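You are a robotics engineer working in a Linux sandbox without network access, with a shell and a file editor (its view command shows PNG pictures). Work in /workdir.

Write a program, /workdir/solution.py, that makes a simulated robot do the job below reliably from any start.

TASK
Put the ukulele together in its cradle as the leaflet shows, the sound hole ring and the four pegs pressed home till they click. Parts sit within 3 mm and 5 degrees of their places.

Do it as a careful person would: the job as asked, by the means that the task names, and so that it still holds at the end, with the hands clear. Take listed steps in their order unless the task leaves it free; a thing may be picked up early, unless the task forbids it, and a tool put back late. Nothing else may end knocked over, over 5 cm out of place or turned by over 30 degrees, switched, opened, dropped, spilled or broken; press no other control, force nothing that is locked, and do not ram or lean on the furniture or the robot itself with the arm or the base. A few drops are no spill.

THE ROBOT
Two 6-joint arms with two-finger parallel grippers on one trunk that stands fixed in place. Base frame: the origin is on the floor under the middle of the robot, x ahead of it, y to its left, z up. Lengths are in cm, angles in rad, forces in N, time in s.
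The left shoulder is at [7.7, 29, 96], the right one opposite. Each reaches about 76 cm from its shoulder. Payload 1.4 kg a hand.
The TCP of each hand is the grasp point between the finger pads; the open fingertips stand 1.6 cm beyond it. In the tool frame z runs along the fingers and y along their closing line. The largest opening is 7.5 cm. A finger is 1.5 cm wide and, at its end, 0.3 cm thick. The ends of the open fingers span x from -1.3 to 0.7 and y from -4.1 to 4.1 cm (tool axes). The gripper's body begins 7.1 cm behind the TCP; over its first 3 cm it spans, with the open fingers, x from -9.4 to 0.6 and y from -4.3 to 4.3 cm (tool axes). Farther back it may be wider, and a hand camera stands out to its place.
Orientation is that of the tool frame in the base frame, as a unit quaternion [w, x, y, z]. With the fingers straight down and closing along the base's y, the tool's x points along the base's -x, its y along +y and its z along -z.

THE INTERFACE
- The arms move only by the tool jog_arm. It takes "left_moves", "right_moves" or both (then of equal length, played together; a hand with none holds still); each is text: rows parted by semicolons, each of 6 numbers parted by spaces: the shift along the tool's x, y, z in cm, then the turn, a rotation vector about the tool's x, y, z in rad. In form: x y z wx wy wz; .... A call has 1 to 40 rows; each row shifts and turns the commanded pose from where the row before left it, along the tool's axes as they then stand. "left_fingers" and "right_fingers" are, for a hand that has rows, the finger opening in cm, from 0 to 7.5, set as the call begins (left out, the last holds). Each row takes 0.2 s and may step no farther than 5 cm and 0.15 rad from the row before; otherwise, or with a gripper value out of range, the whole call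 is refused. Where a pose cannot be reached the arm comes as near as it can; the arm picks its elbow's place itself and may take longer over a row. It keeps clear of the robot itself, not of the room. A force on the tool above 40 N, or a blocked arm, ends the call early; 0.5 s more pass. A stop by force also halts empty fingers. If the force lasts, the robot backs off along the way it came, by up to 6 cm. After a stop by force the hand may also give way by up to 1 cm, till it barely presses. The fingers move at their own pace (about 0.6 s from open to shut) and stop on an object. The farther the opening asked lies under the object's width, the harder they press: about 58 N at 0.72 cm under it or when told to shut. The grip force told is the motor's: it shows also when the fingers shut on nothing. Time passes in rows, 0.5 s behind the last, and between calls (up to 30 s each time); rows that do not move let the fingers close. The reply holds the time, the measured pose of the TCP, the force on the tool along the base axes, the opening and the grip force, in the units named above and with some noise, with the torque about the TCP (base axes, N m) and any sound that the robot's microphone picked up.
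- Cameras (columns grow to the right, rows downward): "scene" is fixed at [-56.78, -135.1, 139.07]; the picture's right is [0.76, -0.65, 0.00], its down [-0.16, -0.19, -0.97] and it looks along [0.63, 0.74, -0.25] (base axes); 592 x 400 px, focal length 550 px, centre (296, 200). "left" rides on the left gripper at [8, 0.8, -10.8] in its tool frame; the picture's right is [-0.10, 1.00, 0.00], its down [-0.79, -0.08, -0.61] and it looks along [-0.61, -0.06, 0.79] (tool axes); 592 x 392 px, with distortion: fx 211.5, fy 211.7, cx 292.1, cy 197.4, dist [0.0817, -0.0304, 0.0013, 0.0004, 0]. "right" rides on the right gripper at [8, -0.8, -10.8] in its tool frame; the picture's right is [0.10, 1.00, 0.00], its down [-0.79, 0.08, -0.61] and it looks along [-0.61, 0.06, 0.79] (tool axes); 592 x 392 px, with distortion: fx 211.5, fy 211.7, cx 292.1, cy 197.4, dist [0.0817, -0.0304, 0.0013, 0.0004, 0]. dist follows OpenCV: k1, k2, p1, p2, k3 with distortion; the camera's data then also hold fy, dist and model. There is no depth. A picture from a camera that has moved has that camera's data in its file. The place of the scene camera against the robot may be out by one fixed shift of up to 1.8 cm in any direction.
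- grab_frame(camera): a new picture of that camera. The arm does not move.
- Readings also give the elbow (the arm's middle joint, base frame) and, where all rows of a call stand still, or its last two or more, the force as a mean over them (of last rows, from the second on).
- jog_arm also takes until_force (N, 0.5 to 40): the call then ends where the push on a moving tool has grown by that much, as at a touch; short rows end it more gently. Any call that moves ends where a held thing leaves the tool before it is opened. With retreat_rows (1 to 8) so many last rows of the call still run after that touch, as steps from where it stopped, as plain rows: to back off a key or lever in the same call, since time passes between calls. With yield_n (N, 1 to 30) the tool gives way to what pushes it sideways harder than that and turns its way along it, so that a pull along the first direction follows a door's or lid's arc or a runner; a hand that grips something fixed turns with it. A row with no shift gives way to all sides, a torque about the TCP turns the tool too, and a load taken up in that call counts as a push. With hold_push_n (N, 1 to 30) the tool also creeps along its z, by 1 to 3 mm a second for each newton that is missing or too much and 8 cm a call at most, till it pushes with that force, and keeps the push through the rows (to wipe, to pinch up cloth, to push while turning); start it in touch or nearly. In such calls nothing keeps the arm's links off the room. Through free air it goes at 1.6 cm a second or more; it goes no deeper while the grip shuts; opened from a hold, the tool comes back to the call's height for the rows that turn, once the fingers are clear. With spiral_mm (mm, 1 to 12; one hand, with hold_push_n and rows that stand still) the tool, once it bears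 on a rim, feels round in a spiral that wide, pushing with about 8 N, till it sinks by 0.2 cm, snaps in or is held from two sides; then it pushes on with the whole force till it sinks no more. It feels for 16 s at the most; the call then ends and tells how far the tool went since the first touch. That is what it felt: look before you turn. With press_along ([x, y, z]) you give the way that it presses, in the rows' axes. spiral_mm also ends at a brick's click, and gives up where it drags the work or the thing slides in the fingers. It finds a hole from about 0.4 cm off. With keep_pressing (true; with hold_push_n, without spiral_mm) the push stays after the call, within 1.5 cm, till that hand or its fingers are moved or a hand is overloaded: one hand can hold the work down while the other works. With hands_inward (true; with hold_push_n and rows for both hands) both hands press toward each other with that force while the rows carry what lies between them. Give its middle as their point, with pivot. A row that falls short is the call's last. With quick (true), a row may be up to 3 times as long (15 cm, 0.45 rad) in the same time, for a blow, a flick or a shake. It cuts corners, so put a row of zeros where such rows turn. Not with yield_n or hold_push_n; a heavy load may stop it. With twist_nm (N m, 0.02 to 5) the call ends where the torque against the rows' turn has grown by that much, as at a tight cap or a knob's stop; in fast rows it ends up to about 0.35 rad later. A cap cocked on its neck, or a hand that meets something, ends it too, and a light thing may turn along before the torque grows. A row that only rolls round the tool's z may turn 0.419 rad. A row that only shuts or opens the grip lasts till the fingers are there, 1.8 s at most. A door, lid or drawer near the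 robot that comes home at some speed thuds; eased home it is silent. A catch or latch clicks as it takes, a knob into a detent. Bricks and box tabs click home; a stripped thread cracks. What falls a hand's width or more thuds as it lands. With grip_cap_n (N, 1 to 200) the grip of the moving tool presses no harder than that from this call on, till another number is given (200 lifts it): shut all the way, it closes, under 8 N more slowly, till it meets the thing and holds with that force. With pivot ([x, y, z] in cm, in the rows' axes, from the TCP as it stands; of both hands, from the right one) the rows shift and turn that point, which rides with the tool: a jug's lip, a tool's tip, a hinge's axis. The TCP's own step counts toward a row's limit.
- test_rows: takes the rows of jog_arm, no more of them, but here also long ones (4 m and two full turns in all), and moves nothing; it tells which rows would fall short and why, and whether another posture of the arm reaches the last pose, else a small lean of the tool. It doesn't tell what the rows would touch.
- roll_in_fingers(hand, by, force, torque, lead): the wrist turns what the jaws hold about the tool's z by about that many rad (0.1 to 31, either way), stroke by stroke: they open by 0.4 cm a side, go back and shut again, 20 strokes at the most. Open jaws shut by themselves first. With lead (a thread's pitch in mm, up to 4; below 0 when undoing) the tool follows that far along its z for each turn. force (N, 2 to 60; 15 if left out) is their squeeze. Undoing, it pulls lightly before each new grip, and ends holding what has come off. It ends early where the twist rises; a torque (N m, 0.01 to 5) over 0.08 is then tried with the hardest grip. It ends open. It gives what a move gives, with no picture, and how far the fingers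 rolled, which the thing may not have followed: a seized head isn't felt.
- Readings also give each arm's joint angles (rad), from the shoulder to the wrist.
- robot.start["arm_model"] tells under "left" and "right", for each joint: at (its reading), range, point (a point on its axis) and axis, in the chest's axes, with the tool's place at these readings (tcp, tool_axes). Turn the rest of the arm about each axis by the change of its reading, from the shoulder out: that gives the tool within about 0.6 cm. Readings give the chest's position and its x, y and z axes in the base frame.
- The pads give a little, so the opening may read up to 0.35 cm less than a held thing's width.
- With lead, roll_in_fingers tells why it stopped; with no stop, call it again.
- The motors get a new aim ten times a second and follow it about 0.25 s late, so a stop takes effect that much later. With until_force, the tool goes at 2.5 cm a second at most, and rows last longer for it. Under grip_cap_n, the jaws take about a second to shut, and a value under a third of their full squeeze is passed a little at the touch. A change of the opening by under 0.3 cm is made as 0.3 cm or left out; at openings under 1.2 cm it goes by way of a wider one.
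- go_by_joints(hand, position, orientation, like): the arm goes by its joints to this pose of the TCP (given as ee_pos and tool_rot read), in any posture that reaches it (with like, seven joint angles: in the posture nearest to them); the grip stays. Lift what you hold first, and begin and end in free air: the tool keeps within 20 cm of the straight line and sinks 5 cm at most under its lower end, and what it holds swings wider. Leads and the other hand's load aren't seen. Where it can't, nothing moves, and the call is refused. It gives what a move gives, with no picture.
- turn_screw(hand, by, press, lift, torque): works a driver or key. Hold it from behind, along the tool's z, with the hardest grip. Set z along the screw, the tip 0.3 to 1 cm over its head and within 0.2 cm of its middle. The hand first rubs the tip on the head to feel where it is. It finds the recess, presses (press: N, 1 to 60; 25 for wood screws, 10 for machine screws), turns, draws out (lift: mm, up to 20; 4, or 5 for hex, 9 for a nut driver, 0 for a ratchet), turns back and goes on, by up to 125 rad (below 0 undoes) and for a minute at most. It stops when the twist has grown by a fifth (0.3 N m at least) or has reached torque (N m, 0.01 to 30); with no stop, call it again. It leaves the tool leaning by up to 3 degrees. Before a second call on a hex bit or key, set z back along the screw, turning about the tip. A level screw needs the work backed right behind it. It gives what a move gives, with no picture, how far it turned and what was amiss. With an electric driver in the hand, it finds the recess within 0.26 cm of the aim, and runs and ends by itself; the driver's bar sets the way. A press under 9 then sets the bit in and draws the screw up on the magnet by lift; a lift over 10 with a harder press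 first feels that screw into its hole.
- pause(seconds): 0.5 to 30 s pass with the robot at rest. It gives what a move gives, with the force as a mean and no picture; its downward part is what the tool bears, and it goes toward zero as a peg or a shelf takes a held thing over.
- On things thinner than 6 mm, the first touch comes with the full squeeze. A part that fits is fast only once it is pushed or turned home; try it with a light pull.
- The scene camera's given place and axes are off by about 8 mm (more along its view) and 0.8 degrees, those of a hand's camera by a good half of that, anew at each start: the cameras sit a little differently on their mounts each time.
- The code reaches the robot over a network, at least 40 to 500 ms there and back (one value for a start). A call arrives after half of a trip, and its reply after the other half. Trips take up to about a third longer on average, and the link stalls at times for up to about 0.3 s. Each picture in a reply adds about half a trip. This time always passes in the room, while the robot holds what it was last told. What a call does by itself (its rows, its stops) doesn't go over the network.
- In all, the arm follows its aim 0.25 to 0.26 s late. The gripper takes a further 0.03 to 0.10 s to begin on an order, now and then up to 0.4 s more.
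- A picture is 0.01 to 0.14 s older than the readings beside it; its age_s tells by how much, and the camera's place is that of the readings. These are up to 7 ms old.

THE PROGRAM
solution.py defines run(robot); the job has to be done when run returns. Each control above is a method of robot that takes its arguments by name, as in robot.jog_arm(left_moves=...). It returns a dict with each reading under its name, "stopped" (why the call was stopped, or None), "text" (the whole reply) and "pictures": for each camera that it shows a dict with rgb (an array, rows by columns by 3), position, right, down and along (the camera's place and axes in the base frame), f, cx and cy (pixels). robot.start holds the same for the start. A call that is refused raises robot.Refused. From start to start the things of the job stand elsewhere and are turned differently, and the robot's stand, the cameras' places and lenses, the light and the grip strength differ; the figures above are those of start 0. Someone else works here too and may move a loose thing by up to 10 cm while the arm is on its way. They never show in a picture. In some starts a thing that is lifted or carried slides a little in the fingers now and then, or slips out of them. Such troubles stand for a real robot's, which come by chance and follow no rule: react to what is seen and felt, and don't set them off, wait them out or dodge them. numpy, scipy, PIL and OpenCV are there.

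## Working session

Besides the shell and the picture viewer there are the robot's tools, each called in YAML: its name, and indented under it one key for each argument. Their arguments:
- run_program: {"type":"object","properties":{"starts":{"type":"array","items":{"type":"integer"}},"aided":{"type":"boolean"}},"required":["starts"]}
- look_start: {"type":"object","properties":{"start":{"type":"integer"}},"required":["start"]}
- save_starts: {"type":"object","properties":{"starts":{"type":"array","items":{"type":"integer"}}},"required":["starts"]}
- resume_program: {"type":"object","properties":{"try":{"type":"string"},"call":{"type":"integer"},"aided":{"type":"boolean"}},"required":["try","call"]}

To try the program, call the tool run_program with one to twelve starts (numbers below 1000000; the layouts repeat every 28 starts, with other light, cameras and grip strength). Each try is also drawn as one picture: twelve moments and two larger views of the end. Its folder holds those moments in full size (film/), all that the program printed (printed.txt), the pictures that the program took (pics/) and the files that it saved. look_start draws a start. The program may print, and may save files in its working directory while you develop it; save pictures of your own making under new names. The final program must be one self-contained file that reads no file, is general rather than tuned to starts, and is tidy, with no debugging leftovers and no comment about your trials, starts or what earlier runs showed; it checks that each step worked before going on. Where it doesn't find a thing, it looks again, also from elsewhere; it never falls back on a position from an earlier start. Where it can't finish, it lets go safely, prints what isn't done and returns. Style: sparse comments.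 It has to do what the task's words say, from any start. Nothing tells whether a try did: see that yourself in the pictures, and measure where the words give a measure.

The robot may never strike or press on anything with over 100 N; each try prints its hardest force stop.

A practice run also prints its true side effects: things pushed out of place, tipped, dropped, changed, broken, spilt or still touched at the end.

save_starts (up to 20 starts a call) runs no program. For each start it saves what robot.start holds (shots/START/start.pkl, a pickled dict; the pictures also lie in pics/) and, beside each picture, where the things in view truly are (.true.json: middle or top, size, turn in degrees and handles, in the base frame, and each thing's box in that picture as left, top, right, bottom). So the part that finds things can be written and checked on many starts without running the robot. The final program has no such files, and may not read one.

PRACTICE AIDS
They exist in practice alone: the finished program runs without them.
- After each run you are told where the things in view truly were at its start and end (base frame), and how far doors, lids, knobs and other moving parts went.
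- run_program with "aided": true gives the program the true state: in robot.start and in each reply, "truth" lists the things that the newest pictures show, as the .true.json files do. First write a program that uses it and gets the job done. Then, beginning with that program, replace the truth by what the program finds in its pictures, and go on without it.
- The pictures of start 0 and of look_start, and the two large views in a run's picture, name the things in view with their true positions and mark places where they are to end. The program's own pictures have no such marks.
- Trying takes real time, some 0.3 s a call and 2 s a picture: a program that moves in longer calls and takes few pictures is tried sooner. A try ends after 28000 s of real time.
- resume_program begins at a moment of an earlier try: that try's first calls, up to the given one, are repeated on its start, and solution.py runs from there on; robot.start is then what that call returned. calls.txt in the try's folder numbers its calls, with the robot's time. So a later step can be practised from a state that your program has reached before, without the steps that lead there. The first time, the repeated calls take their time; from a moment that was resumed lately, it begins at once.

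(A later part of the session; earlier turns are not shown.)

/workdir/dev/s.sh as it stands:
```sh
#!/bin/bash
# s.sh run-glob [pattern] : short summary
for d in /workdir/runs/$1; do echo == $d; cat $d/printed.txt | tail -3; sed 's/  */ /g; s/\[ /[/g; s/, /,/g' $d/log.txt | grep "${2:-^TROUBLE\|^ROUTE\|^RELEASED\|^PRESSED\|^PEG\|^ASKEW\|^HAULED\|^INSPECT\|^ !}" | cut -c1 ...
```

```bash
cd /workdir/dev; cat src/h_scene.py src/c_vision.py
```

```text
# ---------------------------------------------------------------- the scene

PARK = ((22, 42, 99), 30, 0)
THIN = ('nut', 'saddle', 'peg')
SEARCHED = ((4, 21), (-10, 22), (-15, -5), (-13, -24), (11, 13), (-5, -46), (3, -25), (12, 0), (-24, 5), (2, -48), (-24, -30), (0, 0))


def poses_of(bodies):
    return {body: (body.T, body.cov) for body in bodies}


def restore(poses):
    for body, (T, cov) in poses.items():
        body.move_to(T)
        body.cov = cov


class Scene:
    """What is known of the kit, and the moves that serve to see it."""

    def __init__(self, robot):
        self.robot, self.arms = robot, [Arm(robot, name) for name in SIDES]
        self.arms[0].partner, self.arms[1].partner = self.arms[::-1]
        self.body = Part('body')
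        self.body.found = True
        self.fixtures = [Thing(name, shape, mute=name in ('table', 'rails')) for name, shape in FIXTURES.items()] + [self.body]
        self.parts = [Part(kind) for kind in ('neck', 'fretboard', 'ring', 'bridge', 'peg', 'peg', 'peg', 'peg', 'nut', 'saddle')]
        self.table, self.neck = self.named('table'), self.named('neck')
        self.views, self.random = [], np.random.default_rng(0)

    def named(self, name):
        return next(thing for thing in self.fixtures + self.parts if thing.name == name)

    def standing(self):
        return [part for part in self.parts if part.found and not part.riding]

    def things(self, arm):
        return self.fixtures + self.standing() + ([arm.held] if arm.held else []) + hand_things(arm.opening)

    def space(self, without=None):
        return Space([(part.shape, part.T) for part in self.standing() if part is not without], self.table.T)

    def picture(self, arm):
        view = View(self.robot.grab_frame(camera=arm.name)['pictures'][arm.name], arm.T, arm.mount)
        view.cov, view.opening = arm.doubt()[1] + spread(.1, .2), arm.opening
        dump(self, arm, view) #DEV
        return view

    def station(self, arm, place, heading, lean):
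        """Goes to a pose given in the base frame, well above the table."""
        arm.swing(backward(arm.side, pose(np.multiply(place, (1, arm.side, 1)), leaning(heading * arm.side * DEG, lean * DEG))), 7.5)

    def locate(self, arm):
        """Finds the camera's place on the hand and the board's place before the arm."""
        for place, lean in (((40, 25, 97), 16), ((36, 18, 102), 10), ((42, 32, 104), 8), ((34, 26, 96), 24)):
            self.station(arm, place, 0, lean)
            view, hand = self.picture(arm), hand_things(arm.opening)
            start, cov = view.T, view.cov
            fingers, mounts, view.mount = hand_things(arm.opening, False), [], np.eye(4)
            for x, z in itertools.product((-.4, .4), (-1.3, 0, 1.3)):
                view.T, view.cov = arm.mount @ pose((0, x, z)), spread(.5, .25)
                mounts.append((agreement(view.fit(fingers, [view], (16, 10, 6, 3, 2)), fingers)[0], view.T))
            share, view.mount = max(mounts, key=lambda mount: mount[0])
            log('mount', share, gap(arm.mount, view.mount)) #DEV
            for seed in range(3 * (share > .75)):
                view.T, view.cov = start, cov
                align_by_colour(view, hand, seed)
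                view.cov = spread(1.5, 3)
                view.fit(self.fixtures + hand, [view], (16, 10))
                view.cov = spread(1., 2)
                if agreement(view.fit(self.fixtures + hand, [view], (10, 6, 3)), self.fixtures)[0] > .6:
                    arm.mount = view.mount
                    arm.learn(view.T, view.cov)
                    arm.mismatches = 0
                    self.views.append(view)
                    log('located', arm.name, arm.errors[:3], arm.errors[3:9] / DEG) #DEV
                    return
        raise Trouble('the board was not found')

    def park(self, arm):
        T = arm.pose_at(backward(arm.side, pose(np.multiply(PARK[0], (1, arm.side, 1)), leaning(PARK[1] * arm.side * DEG, 0))))
        if norm(gap(arm.T, T)[:3]) > 3:
            self.travel(arm, T, alone=False)

    def raised(self, arm, T, height):
        """Joint angles for a pose above T, drawn toward the shoulder as far as the reach demands."""
        inward = unit((shoulder(arm.side) + arm.errors[:3] - T[:3, 3]) * (1, 1, 0))
        options = arm.joints(np.array([moved(T, height * (Z + share * inward)) for share in (0, .15, .3, .6, -.3, -.6)]))
        return options[np.argmax(np.minimum(leeway(options), .1))]

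    def travel(self, arm, T, opening=None, alone=True):
        """Takes the hand to a pose, over whatever lies between; to be alone, it sends the other one aside."""
        if alone:
            self.park(arm.partner)
        space, goal = self.space(), arm.joints(T)
        load = apply(arm.held.T, arm.held.shape.points) if arm.held else np.zeros((0, 3))
        width, best = max(arm.opening, opening or 0), None
        for up, down in sorted(itertools.product((0, 3, 6, 10, 15), repeat=2), key=sum):
            stops = [self.raised(arm, arm.T, up), self.raised(arm, T, down)]
            poses = np.array([arm.pose_at(q) for q in np.linspace(*stops, 4 + int(abs(stops[1] - stops[0]).max() / .06))])
            room = space.room(arm, moved(poses, -1.2 * Z), width, load).min()
            if leeway(stops[1]) > -.05 and (leeway(stops[0]) > -.05 or not up) and (best is None or room > best[0]):
                best = room, up, down, stops
                if room == len(MARGINS):
                    break
        if best is None or best[0] < 1:
            raise Trouble('there is no free way for the %s hand' % arm.name)
        _, up, down, stops = best
        log('travel', arm.name, best[:3], T[:3, 3]) #DEV
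        if up:
            arm.line(arm.pose_at(stops[0]), 2.5)
        arm.swing(stops[1] if down else goal, opening)
        if down:
            arm.line(T, 2.)

    def match(self, view, things, free):
        """Fits a view and the free parts; where that is poor, again with a wider reach or with the neck swung in its joint."""
        only = self.fixtures + [thing for part in free for thing in part.group()]
        before, swinging, best = poses_of([view, *free]), self.neck.seat and self.neck in free, (-1,)
        for reaches, swing in [((12, 6, 3, 2), 0), ((24, 16, 10, 6, 3, 2), 0)] + [((12, 6, 3, 2), a) for a in (-1.2, 1.2, -2.4, 2.4) if swinging]:
            restore(before)
            self.neck.move_to(self.neck.T @ pose(turn=rot(swing * DEG * Z)))
            view.cov = view.cov * (reaches[0] / 12) ** 3
            result = view.fit(things, [view, *free], reaches, only)
            share, count = agreement(result, {*self.fixtures, *(part for part in free if not part.riding and result[part][0] > .5)})
            share = (share * count + .6 * 8) / (count + 8)  # a picture of the bare table neither agrees nor disagrees
            score = min(share, result[self.neck][0] if swinging and result[self.neck][1] > 40 else 1)
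            if score > best[0] + .04:
                best = score, share, result, poses_of(before)
            if score > .55:
                break
        restore(best[3])
        return best[1:3]

    def look(self, arm, *focus):
        """Takes a picture and corrects the arm's pose and the near parts' by it; the parts in focus have to show."""
        view, things = self.picture(arm), self.things(arm)
        riders = [rider for part in [self.body, *self.parts] for rider in part.riders]
        free = [part for part in [self.body, *self.parts] if part in things and part not in riders and
                (part in focus or part.riding or view.range_of(part) < 30)]
        for part in free:
            part.expect(part in focus)
        before = poses_of([view, *free])
        share, result = self.match(view, things, free)
        log('look', arm.name, share, gap(before[view][0], view.T) * (1, 1, 1, 57, 57, 57), *['%s %.2f %d' % (p.name, *result[p]) for p in free]) #DEV
        if share < .45:
            restore(before)
            snap(view, things) #DEV
            arm.mismatches += 1
            raise Trouble('a picture does not match the scene')
        arm.mismatches = 0
        arm.learn(view.T, view.cov)
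        self.views = self.views[-5:] + [view]
        if arm.held: log('  held', gap(before[arm.held][0], arm.held.T) * (1, 1, 1, 57, 57, 57), apply(arm.T @ arm.held.T, arm.held.middle), np.arcsin((arm.T @ arm.held.T)[2, :2]) / DEG, truth(arm.held)) #DEV
        for part in free:
            if part is not self.body and not part.seat and result[part][0] < (.35 if part.riding and part.name == 'nut' else .7) and result[part][1] > 12:
                self.refit(view, things, part, result[part][0], *before[part])
        snap(view, things) #DEV
        for part in focus:
            if not part.found:
                raise Trouble('the %s is not where it was' % part.name)
        return view

    def refit(self, view, things, part, share, T, cov):
        """Tries wider for a part that fits badly, and gives it up if it is clearly gone."""
        best = share, part.T, part.cov
        for k in range(8):
            part.move_to(T)
            part.cov = cov
            if part.riding:
                part.cov = cov + part.slide(.4, 16)
            else:
                part.loosen(.4, 6 if part.name not in ('neck', 'fretboard') else 2)
            if k:
                part.move_to(T @ step(self.random.multivariate_normal(np.zeros(6), part.cov)))
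            share = view.fit(things, [part], (10, 6, 3, 2), part.group())[part][0]
            if share > best[0] + .08:
                best = share, part.T, part.cov
        share, T, part.cov = best
        part.move_to(T)
        there, shown = presence(view, things, part)
        log('  refit', part.name, share, there, shown) #DEV
        if shown > .3 and (share < .35 or share < .55 and there < .4):
            self.lose(part)

    def lose(self, part):
        part.last_seen = next((apply(arm.T, part.place) for arm in self.arms if arm.held is part), part.place)
        part.found, self.views = False, self.views[-1:]

    def face(self, part, view):
        """Turns a part that looks much alike from both sides round, if the picture speaks for that."""
        things, T, options = self.fixtures + self.standing() + hand_things(view.opening), part.T, []
        for turn in HALF_TURNS[:2]:
            part.T, part.cov = T @ turn, part.doubt(.1, 1)
            share = view.fit(things, [part], (3, 2), [part])[part][0]
            options.append((share + min(presence(view, things, part)[0], 1), part.T))
        log('  face', options[0][0], options[1][0]) #DEV
        part.T = options[int(options[1][0] > options[0][0] + .08)][1]

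    def guesses(self, part, view, known):
        """Poses that a missing part may have, with the height of what it would lie on: first its holders, then by colour."""
        yield [(T, None) for T in HOLDERS.get(part.name, []) if all(norm(T[:3, 3] - other.T[:3, 3]) > 1 for other in self.standing())]
        heights = self.space().heights
        for floors in [(0, TABLE_Z)] + [(TOP, TOP + .56)] * (part.handled and part.name != 'neck'):
            evidence, found = unexplained(view, known, part.name in THIN and floors[0] == 0), []
            for floor, turn in itertools.product(floors, RESTING[part.name]):
                allowed = lambda plan: ~kept_out(plan, self.table.T) & ((floor <= 0) | (abs(heights[cells(plan)] - floor) < .35))
                found += [(T, floor) for T in candidates(view, evidence, part.shape, turn, floor, allowed, 4)]
            yield found

    def spot(self, part, view):
        """The best pose that one picture offers for a missing part: its score, the pose, its covariance and flatness."""
        known, best = self.fixtures + self.standing() + hand_things(view.opening), (0,)
        for guesses in self.guesses(part, view, known):
            for part.T, floor in guesses:
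                level = part.floor()
                if floor in (0, TABLE_Z) and level not in (floor, None):
                    continue
                part.flat, part.cov = floor is None or level == floor and part.name not in ('neck', 'peg'), part.doubt(.03, .3)
                part.loosen(*((.1, 1) if floor is None else (.6, 3 if part.name in ('neck', 'fretboard') else 9)))
                share, count = view.fit(known + [part], [part], (4, 2) if floor is None else (10, 6, 3, 2), [part], 2)[part]
                there, shown = presence(view, known + [part], part)
                score = share * min(there / .75, 1) * min(shown / .6, 1) * min(count / 25, 1) * min(42 / view.range_of(part), 1) ** .5
                if kept_out(part.place[:2], self.table.T, 1.3 * (part.name in THIN)) or part.name == 'saddle' and floor is None and there < .7:
                    score = 0
                if score > best[0] and not any(norm(part.place - place) < 1.5 for place in part.not_at):
                    best = score, part.T, part.cov, part.flat
            if best[0] > .75:
                break
        return best

    def viewpoint(self, point, nearest, along):
        """An arm and a pose from which its camera has a free and near view of a point, from above or along a direction."""
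        space, options = self.space(), []
        for arm in self.arms:
            heading = np.arctan2(*(point - shoulder(arm.side) - arm.errors[:3])[1::-1])
            draws = self.random.uniform((-.6, -.15, .15, nearest), (.6, .9, .62, 44), (400, 4))
            turns = np.array([leaning(heading + a, lean) for a, lean, _, _ in draws])
            rays = (turns @ rot(-draws[:, 2:3] * Y))[..., 2]
            poses = np.array([pose(point - d * ray - R @ arm.mount[:3, 3], R) for R, ray, d in zip(turns, rays, draws[:, 3])])
            sight = point - rays[:, None] * np.arange(1.5, 16, .5)[:, None]
            able = (leeway(arm.joints(poses)) > .1) & (space.room(arm, moved(poses, -2.5 * Z), 7.5) == len(MARGINS))
            cost = draws[:, 3] + rays @ (14 * Z if along is None else -45 * along) + 30 * (sight[..., 2] < space.heights[cells(sight)]).any(1) + 5 * abs(draws[:, 0])
            cost += 6 * (norm(arm.T[:3, 3] - poses[:, :3, 3]) > 30) + 12 * (norm(arm.T[:3, 3] - poses[:, :3, 3]) < 5)
            options += [(c, arm, T) for c, T in zip(cost[able], poses[able])]
        if not options:
            raise Trouble('a place cannot be looked at')
        return min(options, key=lambda option: option[0])[1:]

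    def look_at(self, point, *focus, nearest=19, along=None):
        arm, T = self.viewpoint(np.array(point, float), nearest, along)
        self.travel(arm, T, 7.5)
        return self.look(arm, *focus)

    def glance(self, point):
        try:
            return [self.look_at(point)]
        except Trouble:
            if any(arm.mismatches > 1 for arm in self.arms):
                raise
            return []

    def find(self, part, looks=40):
        """Seeks a part in the latest pictures, then in new ones from all over the board.

        A weak find, and a thin part outside its holder, count only if a second picture shows the same.
        """
        places = [np.r_[place, 0] if place[0] < 10 else apply(self.table.T, (*place, 0)) for place in SEARCHED]
        homes = [apply(T, part.middle) for T in HOLDERS.get(part.name, [])]
        if part.last_seen is not None:
            places = sorted(places + [part.last_seen], key=lambda place: norm(place - part.last_seen))
        part.not_at, suspect, views = part.not_at[-2:], None, self.views
        for k in range(looks):
            score, *found = max([(0,)] + [self.spot(part, view) for view in views], key=lambda result: result[0])
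            middle = apply(found[0], part.middle) if score > .45 else None
            log('find', part.name, score, middle) #DEV
            again = suspect is not None and middle is not None and norm(middle - suspect) < 1.5
            plain = part.name not in THIN or middle is not None and any(norm(middle - home) < .5 for home in homes)
            if score > .6 and again or score > .72 and plain:
                part.found, (part.T, part.cov, part.flat) = True, found
                return True
            if suspect is not None:
                part.not_at.append(suspect)
            if k % 14 == 13:
                part.not_at = []
            suspect = None if again else middle
            if suspect is None:
                places.append(places.pop(0))
            views = self.glance(places[-1] if suspect is None else suspect)
        return False


SNAPS = [0] #DEV
DUMPS = [] #DEV
def dump(job, arm, view): #DEV
    DUMPS.append(dict(arm=arm.name, snap=SNAPS[0] + 1, T=view.T, cov=view.cov, mount=view.mount, opening=view.opening, table=job.table.T, parts=[(p.T, p.cov, p.found, p.riding, p.flat, p.seat and job.seats.index(p.seat)) for p in job.parts + [job.body]], truth=TRUTH.get('now'))) #DEV
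def snap(view, things): #DEV
    import sys; sys.path.insert(0, '/workdir/dev'); import viz #DEV
    SNAPS[0] += 1; cv2.imwrite('o%03d.jpg' % SNAPS[0], viz.overlay(None, view, things, 2, spacing=3)); log('  snap', SNAPS[0]) #DEV
# ---------------------------------------------------------------- seeing

def tones(rgb):
    r, g, b = np.moveaxis(np.maximum(rgb, 0) + 6, -1, 0)
    return np.stack([np.log(r + g + b), (r - b) / (r + b), (r - g) / (r + g)], -1)


def unlikeness(rgb):
    """For each material, how little each pixel looks like it."""
    rgb = cv2.GaussianBlur(rgb, (0, 0), .6)
    blue = rgb[(tones(rgb)[..., 1] < -.08) & (rgb.sum(2) > 120)]
    gain = COLOURS[FELT] / np.median(blue, 0) if len(blue) > 3000 else 1
    seen, known = tones(rgb * gain).astype(np.float32), tones(.9 * COLOURS).astype(np.float32)
    width = np.float32([.3, .06, .035]) + np.float32([0, .25, .25]) * abs(known)
    width[FELT, 0], width[WOOD, 0], width[BONE, 0] = .5, .45, .2
    return np.array([np.minimum((((seen - k) / w) ** 2).sum(2), 9) for k, w in zip(known, width)])


class Thing:
    """A shape at a pose in the world or, while it rides with a hand, in that hand's tool frame."""

    def __init__(self, name, shape, T=None, riding=False, mute=False):
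        self.name, self.shape, self.riding, self.mute = name, shape, riding, mute
        self.T = np.eye(4) if T is None else T
        self.cov, self.riders = None, []

    def move_to(self, T):
        for rider in self.riders:
            rider.move_to(T @ inv(self.T) @ rider.T)
        self.T = T

    def group(self):
        return [self] + [thing for rider in self.riders for thing in rider.group()]


def hand_things(opening, riding=True):
    fingers = [Thing('finger', FINGERS[s], pose(s * opening / 2 * Y), riding, mute=riding) for s in (-1, 1)]
    return fingers + [Thing('palm', PALM, None, riding, mute=True)]


class View:
    """A picture, with the pose of the tool in the world and of the camera on the tool."""

    def __init__(self, picture, T, mount):
        self.rgb = picture['rgb'].astype(np.float32)
        self.f = np.array([picture['f'], picture.get('fy', picture['f'])])
        self.centre = np.array([picture['cx'], picture['cy']])
        self.dist = picture.get('dist', np.zeros(5))
        self.T, self.mount, self.cov, self.cost = T, mount, None, unlikeness(self.rgb)

    def move_to(self, T):
        self.T = T

    def frame(self, thing):
        """From the thing's axes to the camera's."""
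        return inv(self.mount if thing.riding else self.T @ self.mount) @ thing.T

    def range_of(self, thing):
        """Distance to the nearest point of a thing that is in the picture."""
        p = apply(self.frame(thing), thing.shape.points)
        return norm(p[(p[:, 2] > 1) & self.within(p[:, :2] / np.maximum(p[:, 2:], 1))]).min(initial=999)

    def pixels(self, u):
        k1, k2, p1, p2, k3 = self.dist
        x, y = u[..., 0], u[..., 1]
        r = np.minimum(x * x + y * y, 3.2)
        bent = np.stack([x * k + 2 * p1 * x * y + p2 * (r + 2 * x * x), y * k + p1 * (r + 2 * y * y) + 2 * p2 * x * y], -1)
        return bent * self.f + self.centre

    def within(self, u, margin=3):
        p = self.pixels(u)
        return ((p > margin) & (p < np.array(self.rgb.shape[1::-1]) - 1 - margin)).all(-1)

    def colours(self, u):
        return cv2.remap(self.rgb, self.pixels(u).astype(np.float32), None, cv2.INTER_CUBIC, borderMode=cv2.BORDER_REPLICATE)

    def cast(self, things, u):
        """Depth, thing number, material and expected colour along rays of the camera."""
        rays = np.c_[u, np.ones(len(u))]
        depth, owner = np.full(len(u), np.inf), np.full(len(u), -1)
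        material, upward = np.full(len(u), ROOM), np.ones(len(u))
        up = (self.T @ self.mount)[2, :3]
        for k, thing in enumerate(things):
            F = self.frame(thing)
            d, face = thing.shape.cast(inv(F)[:3, 3], rays @ F[:3, :3])
            hit = d < depth
            depth[hit], owner[hit], material[hit] = d[hit], k, thing.shape.materials[face[hit]]
            upward[hit] = thing.shape.normals[face[hit]] @ F[:3, :3].T @ up
        return depth, owner, material, COLOURS[material] * (.56 + .44 * np.maximum(upward, -.3))[:, None]

    def outline(self, things, spacing=3., only=None, fine=True):
        """Points on the edges that should show, with the step in colour expected across each."""
        found = []
        for k, thing in enumerate(things):
            if thing.mute or (only is not None and thing not in only):
                continue
            F, edges = self.frame(thing), thing.shape.edges
            facing = (edges[:, 2:] * (inv(F)[:3, 3] - edges[:, :1])).sum(2) > 0
            index = np.flatnonzero(np.where(thing.shape.sharp, facing.any(1), facing[:, 0] != facing[:, 1])[:None if fine else thing.shape.bold])
            a, b = apply(F, edges[index, 0]), apply(F, edges[index, 1])
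            pieces = np.ceil(norm(b - a) / 2).astype(int)
            e = np.repeat(np.arange(len(a)), pieces)
            start = (np.arange(len(e)) - np.repeat(np.cumsum(pieces) - pieces, pieces)) / pieces[e]
            p = a[e] + start[:, None] * (b - a)[e]
            q = p + (b - a)[e] / pieces[e, None]
            length = norm(p[:, :2] / np.maximum(p[:, 2:], 1) - q[:, :2] / np.maximum(q[:, 2:], 1)) * self.f[0]
            length *= (np.minimum(p[:, 2], q[:, 2]) > 2) & (norm(p[:, :2] + q[:, :2]) < 1.9 * (p[:, 2] + q[:, 2]))
            total = np.r_[0, np.cumsum(length)]
            at = np.arange(spacing / 2, total[-1], spacing * (2 if norm(thing.shape.high - thing.shape.low) > 60 else 1))
            i = np.searchsorted(total, at) - 1
            share = start[i] + (at - total[i]) / length[i] / pieces[e[i]]
            e = e[i]
            found.append(np.c_[np.full(len(e), k), index[e], share, a[e] + share[:, None] * (b - a)[e], (b - a)[e]])
        found = np.concatenate(found) if found else np.zeros((0, 9))
        found = found[self.within(found[:, 3:5] / found[:, 5:6])]
        owner, point, along = found[:, 0].astype(int), found[:, 3:6], found[:, 6:]
        u = point[:, :2] / point[:, 2:]
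        across = unit((along[:, :2] - u * along[:, 2:])[:, ::-1] * (1, -1))
        offset = across * .15 / self.f[0]
        depth, hit, material, colour = (v.reshape(2, len(u), *v.shape[1:]) for v in self.cast(things, np.r_[u - offset, u + offset]))
        change, ahead = colour[1] - colour[0], point[:, 2] - depth
        keep = (ahead.max(0) < .02 * point[:, 2]) & ((hit == owner) & (ahead > -.04 * point[:, 2])).any(0) & (norm(change) > 24)
        trust = np.where(material[0] == material[1], .4, 1.) * np.where((material == ROOM).any(0), .4, 1.)
        return dict(owner=owner[keep], edge=found[keep, 1].astype(int), share=found[keep, 2], point=point[keep], u=u[keep],
                    across=across[keep], change=change[keep], trust=trust[keep])

    def profiles(self, line, reach):
        """How well the picture shows the expected step, at half pixels across each edge point."""
        s = np.arange(-reach - 1, reach + 1.25, .5)
        u = line['u'][:, None] + s[:, None] * line['across'][:, None] / self.f[0]
        side = line['across'][:, None, ::-1] * (1, -1) * .8 / self.f[0]
        colour = (self.colours(u - side) + self.colours(u) + self.colours(u + side)) / 3
        slope = (colour[:, 4:] - colour[:, :-4]) / 2
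        size = norm(line['change'])[:, None]
        alike = np.maximum((slope * line['change'][:, None]).sum(2) / size, 0)
        return s[2:-2], alike / size * 6 * (alike / (norm(slope) + 1e-6)) ** 2 * self.within(u[:, 2:-2], 1)

    def matches(self, line, reach):
        """Offsets and strengths of the likeliest places of each edge point."""
        s, response = self.profiles(line, reach)
        before, here, after = response[:, :-2], response[:, 1:-1], response[:, 2:]
        peak = (here > before) & (here >= after) & (here > .15)
        place = s[1:-1] + .25 * (before - after) / np.minimum(before - 2 * here + after, -1e-6)
        best = np.argsort(-here * peak, 1)[:, :4]
        strength = np.minimum(np.take_along_axis(here * peak, best, 1), 1.2) ** 1.5
        return np.where(strength > 0, np.take_along_axis(place, best, 1), 0), strength

    def slopes(self, things, line, point, free):
        """Pixels across each edge point for a unit of each free pose's shift and turn."""
        u = point[:, :2] / point[:, 2:]
        g = np.c_[line['across'], -(line['across'] * u).sum(1)] * self.f[0] / point[:, 2:]
        riding = np.array([t.riding for t in things])[line['owner']]
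        blocks = []
        for body in free:
            F = inv(self.mount) if body is self else self.frame(body)
            local = g @ F[:3, :3]
            acts = -1. * ~riding if body is self else np.array([t in body.group() for t in things])[line['owner']]
            blocks.append(np.c_[local, np.cross(apply(inv(F), point), local)] * acts[:, None])
        return np.concatenate(blocks, 1)

    def fit(self, things, free, reaches=(6, 3), only=None, spacing=3.):
        """Moves the free poses (things, and the view itself) till the edges lie on the picture's.

        Returns for each thing the share of its edge points that the picture bears out, and their number.
        """
        prior = [body.T for body in free]
        firmness = np.zeros((6 * len(free), 6 * len(free)))
        for k, body in enumerate(free):
            firmness[6 * k:6 * k + 6, 6 * k:6 * k + 6] = np.linalg.inv(body.cov)
        for reach in reaches:
            line = self.outline(things, spacing * (1.6 if reach > 8 else 1), only, reach < 4)
            if len(line['u']) < 6:
                return {thing: (0., 0) for thing in things}
            place, strength = self.matches(line, reach)
            J = self.slopes(things, line, line['point'], free)
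            off = np.concatenate([gap(T, body.T) for T, body in zip(prior, free)])
            d = np.zeros(len(off))
            for width in np.r_[np.geomspace(reach / 2, max(reach / 8, .7), 6), max(reach / 8, .7)]:
                rest = place - (J @ d)[:, None]
                w = strength * np.exp(-.5 * (rest / width) ** 2)
                w *= line['trust'][:, None] / (w.sum(1, keepdims=True) + .25) / (1 + width ** 2 / 2)
                H = (J.T * w.sum(1)) @ J + firmness
                d = np.linalg.solve(H, J.T @ (w * place).sum(1) - firmness @ off)
            for k, body in enumerate(free):
                body.move_to(body.T @ step(d[6 * k:6 * k + 6]))
        cov = np.linalg.inv(H)
        for k, body in enumerate(free):
            body.cov = cov[6 * k:6 * k + 6, 6 * k:6 * k + 6]
        met = ((abs(place - (J @ d)[:, None]) < 1.2) & (strength > .12)).any(1) * line['trust']
        count = np.bincount(line['owner'], line['trust'], len(things))
        share = np.bincount(line['owner'], met, len(things)) / np.maximum(count, 1e-6)
        return dict(zip(things, zip(share, count)))
```

```bash
cd /workdir/dev; ./s.sh '041_start4' '^TROUBLE\|^ROUTE\|^RELEASED\|^PRESSED\|^PEG\|^ASKEW\|^HAULED\|^INSPECT\|^ !\|^insert\|^against\|^back\|^CONFIRM\|^wipe\|CHECKPOINT' 230 | head -120
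```

```text
== /workdir/runs/041_start4
The ukulele is put together.
CHECKPOINT 1 done 0 call 13 pics 5 t 59
HAULED [6.87 2.20] 6.91 [-52.16 -22.02 -74.90] T[51.0,16.6,78.0] y-97.0 t0 T[30.8,-13.4,77.2] y-97.0 t0
HAULED [6.87 2.20] 6.91 [-45.38 -21.49 -74.80] T[51.0,16.6,78.0] y-97.0 t0 T[30.8,-13.4,77.2] y-97.0 t0
CHECKPOINT 2 done 0 call 88 pics 9 t 181
CHECKPOINT 3 done 0 call 88 pics 9 t 181
ROUTE neck 0.17 left lean/tilt [-22.50 0.00] [0.00 -1.51 0.42] [-16.45 -32.03 2.28] True
insert neck 0 True 0.01 [-0.19 -0.16 -0.00] T[47.6,-9.3,78.7] y-97.0 t0 T[47.6,-9.3,78.7] y-97.0 t0
RELEASED neck True T[47.6,-9.4,78.7] y-97.0 t0 T[47.6,-9.4,78.7] y-97.0 t0
CHECKPOINT 4 done 1 call 162 pics 15 t 286
ROUTE fretboard 0.77 left lean/tilt [-22.50 0.00] [0.00 -7.20 1.76] [-17.98 11.96 1.04] True
wipe 0 False 0.29 -0.10 [-0.10 -0.16 -0.00] T[48.5,-2.6,80.8] y-97.0 t1 T[47.6,-9.4,78.7] y-97.0 t0
insert fretboard 0 True -0.10 [-0.10 -0.16 -0.00] T[48.5,-2.6,80.8] y-97.0 t1 T[47.6,-9.4,78.7] y-97.0 t0
RELEASED fretboard False T[48.5,-2.6,80.8] y-97.0 t0 T[47.6,-9.4,78.7] y-97.0 t0
CONFIRM fretboard 0.96 838 0.66 0.33 [0.26 0.49 -0.83] 14.04 [-0.05 0.15 -0.10 0.52] [-0.11 -0.38 0.33] T[48.5,-2.6,80.8] y-97.0 t0 T[47.6,-9.4,78.7] y-97.0 t0
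CONFIRM fretboard 0.68 821 0.88 1.00 [0.84 0.40 -0.37] 16.88 [-0.09 0.07 0.05 0.55] [-0.44 0.30 0.14] T[48.5,-2.6,80.8] y-97.0 t0 T[47.6,-9.4,78.7] y-97.0 t0
CHECKPOINT 5 done 2 call 214 pics 22 t 345
ROUTE nut 0.95 left lean/tilt [-45.00 0.00] [-0.66 0.00 2.31] [-3.38 20.43 1.33] True
against 0.09 [-0.08 0.24 -0.00] T[46.8,-13.2,80.9] y-97.0 t6 T[47.7,-9.4,78.6] y-97.0 t0
back 0.05 [0.74 -0.09 -0.00] T[47.7,-13.4,80.9] y-96.0 t11 T[47.7,-9.4,78.7] y-97.0 t0
insert nut 0 True 0.03 [2.06 -0.07 -0.01] T[49.0,-13.6,80.8] y-96.0 t2 T[47.7,-9.5,78.7] y-97.0 t0
RELEASED nut False T[50.7,-13.8,76.7] y-97.0 t90 T[47.7,-9.6,78.7] y-97.0 t0
CONFIRM nut 0.69 34 0.56 0.95 [0.45 0.18 -0.87] 22.60 [-0.00 -0.01 -0.04 3.74] [-1.58 3.21 1.09] T[50.7,-13.8,76.7] y-97.0 t90 T[47.7,-9.6,78.7] y-97.0 t0
CONFIRM lean -0.19
CONFIRM nut 0.62 55 0.45 1.00 [0.89 -0.05 -0.46] 13.13 [0.03 -0.03 -0.07 8.42] [-6.01 5.82 0.92] T[50.7,-13.8,76.7] y-97.0 t90 T[47.7,-9.6,78.7] y-97.0 t0
CONFIRM lean -0.43
CHECKPOINT 6 done 3 call 312 pics 31 t 464
ROUTE ring 0.00 left lean/tilt [0.00 0.00] [0.17 0.10 1.22] [-0.21 25.48 0.53] True
insert ring 0 False 0.72 [0.11 0.03 0.00] T[50.6,12.9,81.1] y41.0 t1 T[47.7,-9.6,78.7] y-97.0 t0
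insert ring 1 False 0.64 [-0.09 0.00 -0.00] T[50.5,13.1,81.1] y41.0 t0 T[47.7,-9.6,78.7] y-97.0 t0
insert ring 2 False 0.72 [0.09 0.00 0.00] T[50.6,13.1,81.1] y41.0 t1 T[47.7,-9.6,78.7] y-97.0 t0
insert ring 3 False 0.65 [-0.05 0.01 -0.00] T[50.4,13.1,81.1] y40.0 t0 T[47.7,-9.6,78.7] y-97.0 t0
insert ring 4 False 0.65 [0.12 -0.17 -0.00] T[50.6,12.8,81.1] y40.0 t0 T[47.7,-9.6,78.7] y-97.0 t0
insert ring 5 False 0.65 [-0.16 0.02 0.00] T[50.4,13.1,81.1] y40.0 t0 T[47.7,-9.6,78.7] y-97.0 t0
insert ring 6 False 0.68 [-0.02 -0.14 -0.00] T[50.5,12.9,81.1] y40.0 t1 T[47.7,-9.6,78.7] y-97.0 t0
TROUBLE fill the ring does not go in
ROUTE ring 0.00 left lean/tilt [0.00 0.00] [0.05 0.19 1.22] [-15.29 -0.79 0.55] True
insert ring 0 True 0.54 [0.04 -0.03 0.00] T[50.5,13.0,80.9] y-5.0 t1 T[47.7,-9.6,78.7] y-97.0 t0
RELEASED ring False T[50.5,13.0,80.4] y-5.0 t0 T[47.7,-9.6,78.7] y-97.0 t0
 ! heard: snap
PRESSED ring [0.06 0.09 0.51] T[50.5,13.0,80.3] y-5.0 t0 T[47.8,-9.6,78.7] y-97.0 t0
RELEASED ring True T[50.5,13.0,80.3] y-5.0 t0 T[47.8,-9.6,78.7] y-97.0 t0
CHECKPOINT 7 done 4 call 550 pics 51 t 754
ROUTE bridge 0.02 left lean/tilt [-7.50 0.00] [-0.21 0.00 1.75] [-17.60 -9.74 0.53] True
wipe 0 False 0.66 -0.01 [0.06 -0.10 -0.00] T[51.7,21.6,81.0] y-97.0 t0 T[47.8,-9.6,78.7] y-97.0 t0
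insert bridge 0 True -0.01 [0.06 -0.10 -0.00] T[51.7,21.6,81.0] y-97.0 t0 T[47.8,-9.6,78.7] y-97.0 t0
RELEASED bridge False T[51.6,21.6,81.0] y-97.0 t0 T[47.8,-9.6,78.7] y-97.0 t0
CONFIRM bridge 0.86 195 0.79 1.00 [0.42 -0.04 -0.90] 24.65 [-0.12 -0.01 0.22 2.74] [0.44 2.69 0.25] T[51.6,21.6,81.0] y-97.0 t0 T[47.8,-9.6,78.7] y-97.0 t0
CONFIRM bridge 0.91 303 0.89 1.00 [0.84 0.13 -0.52] 13.45 [-0.07 0.02 0.03 0.52] [0.40 0.33 0.08] T[51.6,21.6,81.0] y-97.0 t0 T[47.8,-9.6,78.7] y-97.0 t0
CHECKPOINT 8 done 5 call 604 pics 58 t 831
ROUTE saddle 0.82 left lean/tilt [-45.00 0.00] [-0.66 0.00 2.16] [16.05 27.19 -0.28] True
wipe 0 False 0.33 0.34 [0.57 0.01 0.00] T[52.5,21.0,81.8] y-97.0 t6 T[47.8,-9.6,78.7] y-97.0 t0
wipe 1 False 0.33 0.43 [-0.49 0.16 -0.00] T[51.5,21.2,81.8] y-97.0 t6 T[47.8,-9.6,78.7] y-97.0 t0
wipe 2 False 0.33 0.33 [0.49 -0.07 0.00] T[52.5,21.0,81.8] y-97.0 t6 T[47.8,-9.6,78.7] y-97.0 t0
insert saddle 0 False 0.33 [0.49 -0.07 0.00] T[52.5,21.0,81.8] y-97.0 t6 T[47.8,-9.6,78.7] y-97.0 t0
wipe 0 False 0.27 0.25 [0.64 -0.02 0.00] T[52.5,21.0,81.8] y-96.0 t3 T[47.8,-9.6,78.7] y-97.0 t0
wipe 1 False 0.27 0.33 [-0.44 0.08 -0.00] T[51.5,21.2,81.8] y-97.0 t3 T[47.8,-9.6,78.7] y-97.0 t0
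wipe 2 False 0.27 0.25 [0.56 -0.03 0.00] T[52.5,21.0,81.8] y-97.0 t3 T[47.8,-9.6,78.7] y-97.0 t0
insert saddle 1 False 0.25 [0.56 -0.03 0.00] T[52.5,21.0,81.8] y-97.0 t3 T[47.8,-9.6,78.7] y-97.0 t0
wipe 0 False 0.29 0.29 [0.67 -0.09 -0.00] T[52.6,21.0,81.8] y-96.0 t6 T[47.8,-9.6,78.7] y-97.0 t0
wipe 1 False 0.29 0.37 [-0.51 0.09 0.00] T[51.4,21.2,81.8] y-97.0 t6 T[47.8,-9.6,78.7] y-97.0 t0
wipe 2 False 0.29 0.29 [0.69 -0.07 -0.00] T[52.6,21.0,81.8] y-96.0 t6 T[47.8,-9.6,78.7] y-97.0 t0
insert saddle 2 False 0.29 [0.69 -0.07 -0.00] T[52.6,21.0,81.8] y-96.0 t6 T[47.8,-9.6,78.7] y-97.0 t0
wipe 0 False 0.66 0.64 [0.40 0.09 0.00] T[52.3,21.1,81.8] y-94.0 t5 T[47.8,-9.6,78.7] y-97.0 t0
wipe 1 False 0.66 0.71 [-0.65 0.26 0.00] T[51.3,21.3,81.8] y-94.0 t5 T[47.8,-9.5,78.7] y-97.0 t0
wipe 2 False 0.66 0.66 [0.53 0.09 0.00] T[52.5,21.1,81.8] y-94.0 t5 T[47.8,-9.5,78.7] y-97.0 t0
insert saddle 3 False 0.66 [0.53 0.09 0.00] T[52.5,21.1,81.8] y-94.0 t5 T[47.8,-9.5,78.7] y-97.0 t0
wipe 0 False 0.61 0.56 [0.38 -0.04 0.00] T[52.3,21.2,81.8] y-94.0 t5 T[47.8,-9.5,78.7] y-97.0 t0
wipe 1 False 0.61 0.70 [-0.62 0.05 -0.00] T[51.3,21.3,81.8] y-94.0 t5 T[47.9,-9.5,78.7] y-97.0 t0
wipe 2 False 0.61 0.57 [0.39 -0.07 0.00] T[52.3,21.2,81.8] y-93.0 t5 T[47.9,-9.5,78.7] y-97.0 t0
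insert saddle 4 False 0.57 [0.39 -0.07 0.00] T[52.3,21.2,81.8] y-93.0 t5 T[47.9,-9.5,78.7] y-97.0 t0
wipe 0 False 0.63 0.64 [0.49 0.04 0.00] T[52.4,21.2,81.8] y-94.0 t6 T[47.9,-9.5,78.7] y-97.0 t0
wipe 1 False 0.63 0.76 [-0.66 0.18 -0.00] T[51.2,21.4,81.9] y-94.0 t6 T[48.0,-9.4,78.7] y-97.0 t0
wipe 2 False 0.63 0.63 [0.61 0.06 0.00] T[52.5,21.3,81.8] y-93.0 t7 T[48.0,-9.4,78.7] y-97.0 t0
insert saddle 5 False 0.63 [0.61 0.06 0.00] T[52.5,21.3,81.8] y-93.0 t7 T[48.0,-9.4,78.7] y-97.0 t0
wipe 0 False 0.67 0.69 [0.35 0.08 0.00] T[52.2,21.3,81.8] y-93.0 t6 T[48.0,-9.4,78.7] y-97.0 t0
wipe 1 False 0.67 0.76 [-0.63 0.06 -0.00] T[51.2,21.4,81.8] y-93.0 t6 T[48.0,-9.4,78.7] y-97.0 t0
wipe 2 False 0.67 0.66 [0.53 -0.01 0.00] T[52.4,21.3,81.8] y-93.0 t6 T[48.0,-9.4,78.7] y-97.0 t0
insert saddle 6 False 0.66 [0.53 -0.01 0.00] T[52.4,21.3,81.8] y-93.0 t6 T[48.0,-9.4,78.7] y-97.0 t0
TROUBLE fill the saddle does not go in
ROUTE saddle 0.67 left lean/tilt [-7.50 0.00] [-0.17 0.00 2.25] [-10.34 -7.19 0.62] True
wipe 0 False 0.35 -0.02 [0.17 0.04 -0.00] T[51.4,21.3,81.5] y-96.0 t0 T[48.0,-9.4,78.7] y-97.0 t0
insert saddle 0 True -0.02 [0.17 0.04 -0.00] T[51.4,21.3,81.5] y-96.0 t0 T[48.0,-9.4,78.7] y-97.0 t0
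RELEASED saddle False T[51.4,21.4,81.4] y-96.0 t0 T[48.0,-9.4,78.7] y-97.0 t0
CONFIRM saddle 1.00 33 1.13 0.91 [0.42 -0.05 -0.91] 24.35 [0.01 0.03 0.02 0.26] [0.07 0.16 0.20] T[51.4,21.4,81.4] y-96.0 t0 T[48.0,-9.4,78.7] y-97.0 t0
CONFIRM saddle 1.00 44 1.11 0.87 [0.77 0.05 -0.63] 13.69 [-0.03 0.03 0.08 0.43] [-0.38 -0.15 0.15] T[51.4,21.4,81.4] y-96.0 t0 T[48.0,-9.4,78.7] y-97.0 t0
CHECKPOINT 9 done 6 call 1050 pics 78 t 1622
ROUTE peg 0.07 right lean/tilt [-15.00 0.00] [-6.61 0.00 1.30] [-6.70 -47.87 1.60] True
insert peg 0 0 2.88 [-0.00 0.00 -0.11] [-2.88 0.05 -0.08 0.84] T[43.2,-15.7,79.6] y-96.0 t90 T[48.4,-9.4,78.7] y-95.0 t0
RELEASED peg False T[44.1,-15.7,79.5] y-96.0 t91 T[48.4,-9.3,78.7] y-96.0 t0
 ! heard: snap
PEG True T[45.9,-15.9,79.5] y-96.0 t91 T[48.2,-9.3,78.6] y-96.0 t1
RELEASED peg True T[45.9,-15.9,79.5] y-96.0 t90 T[48.2,-9.3,78.7] y-96.0 t0
CHECKPOINT 10 done 7 call 1169 pics 91 t 1828
ROUTE peg 0.00 right lean/tilt [0.00 0.00] [-6.43 0.00 1.20] [-2.34 -48.00 1.63] True
insert peg 0 0 2.83 [-0.00 0.01 -0.07] [-2.83 0.04 0.05 1.96] T[43.1,-19.9,79.7] y-96.0 t88 T[48.4,-9.4,78.7] y-95.0 t0
RELEASED peg False T[46.2,-16.0,79.5] y-95.0 t90 T[48.4,-9.3,78.7] y-95.0 t0
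 ! heard: snap
PEG True T[46.1,-16.0,79.4] y-96.0 t91 T[48.4,-9.3,78.6] y-96.0 t1
RELEASED peg True T[46.1,-16.0,79.6] y-96.0 t90 T[48.4,-9.4,78.7] y-96.0 t0
CHECKPOINT 11 done 8 call 1262 pics 101 t 1988
ROUTE peg 0.07 right lean/tilt [-15.00 0.00] [-5.99 0.00 1.30] [1.85 -47.92 1.65] True
insert peg 0 0 2.95 [-0.00 0.04 -0.12] [-2.95 -0.16 -0.02 2.49] T[45.5,-15.9,79.6] y-97.0 t90 T[48.0,-9.3,78.7] y-97.0 t0
RELEASED peg False T[43.7,-19.8,80.2] y-98.0 t91 T[46.9,-9.2,79.2] y-98.0 t1
 ! heard: snap
PEG True T[44.7,-15.8,79.6] y-98.0 t90 T[47.4,-9.3,78.7] y-98.0 t0
RELEASED peg True T[44.7,-15.8,79.6] y-98.0 t90 T[47.4,-9.3,78.7] y-98.0 t0
CHECKPOINT 12 done 9 call 1423 pics 118 t 2352
ROUTE peg 0.02 right lean/tilt [-7.50 0.00] [-6.09 0.00 1.27] [5.86 -48.02 1.66] True
insert peg 0 0 2.89 [-0.00 -0.00 0.02] [-2.89 0.03 0.13 1.77] T[50.0,-23.0,80.0] y81.0 t87 T[47.4,-9.3,78.8] y-98.0 t1
RELEASED peg False T[44.2,-15.7,80.1] y-98.0 t90 T[46.8,-9.2,79.2] y-98.0 t1
RELEASED peg False T[44.2,-15.7,80.1] y-98.0 t90 T[46.8,-9.2,79.2] y-98.0 t1
ROUTE peg 1.25 right lean/tilt [-7.50 0.00] [-6.09 0.00 1.27] [3.52 -39.59 4.73] True
RELEASED peg False T[44.6,-15.8,79.6] y-98.0 t90 T[47.2,-9.3,78.7] y-98.0 t0
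 ! heard: snap
PEG True T[44.7,-15.9,79.3] y-98.0 t89 T[47.3,-9.4,78.7] y-98.0 t2
RELEASED peg True T[44.7,-15.9,79.6] y-98.0 t90 T[47.3,-9.4,78.7] y-98.0 t0
CHECKPOINT 13 done 10 call 1671 pics 147 t 2841
ASKEW [0.07 0.16 -0.03 -0.05 0.09 -0.01] [0.08 -0.07 -0.00 0.00 -0.00 -1.27] T[47.3,-9.4,78.7] y-98.0 t0 T[47.3,-9.4,78.7] y-98.0 t0
```

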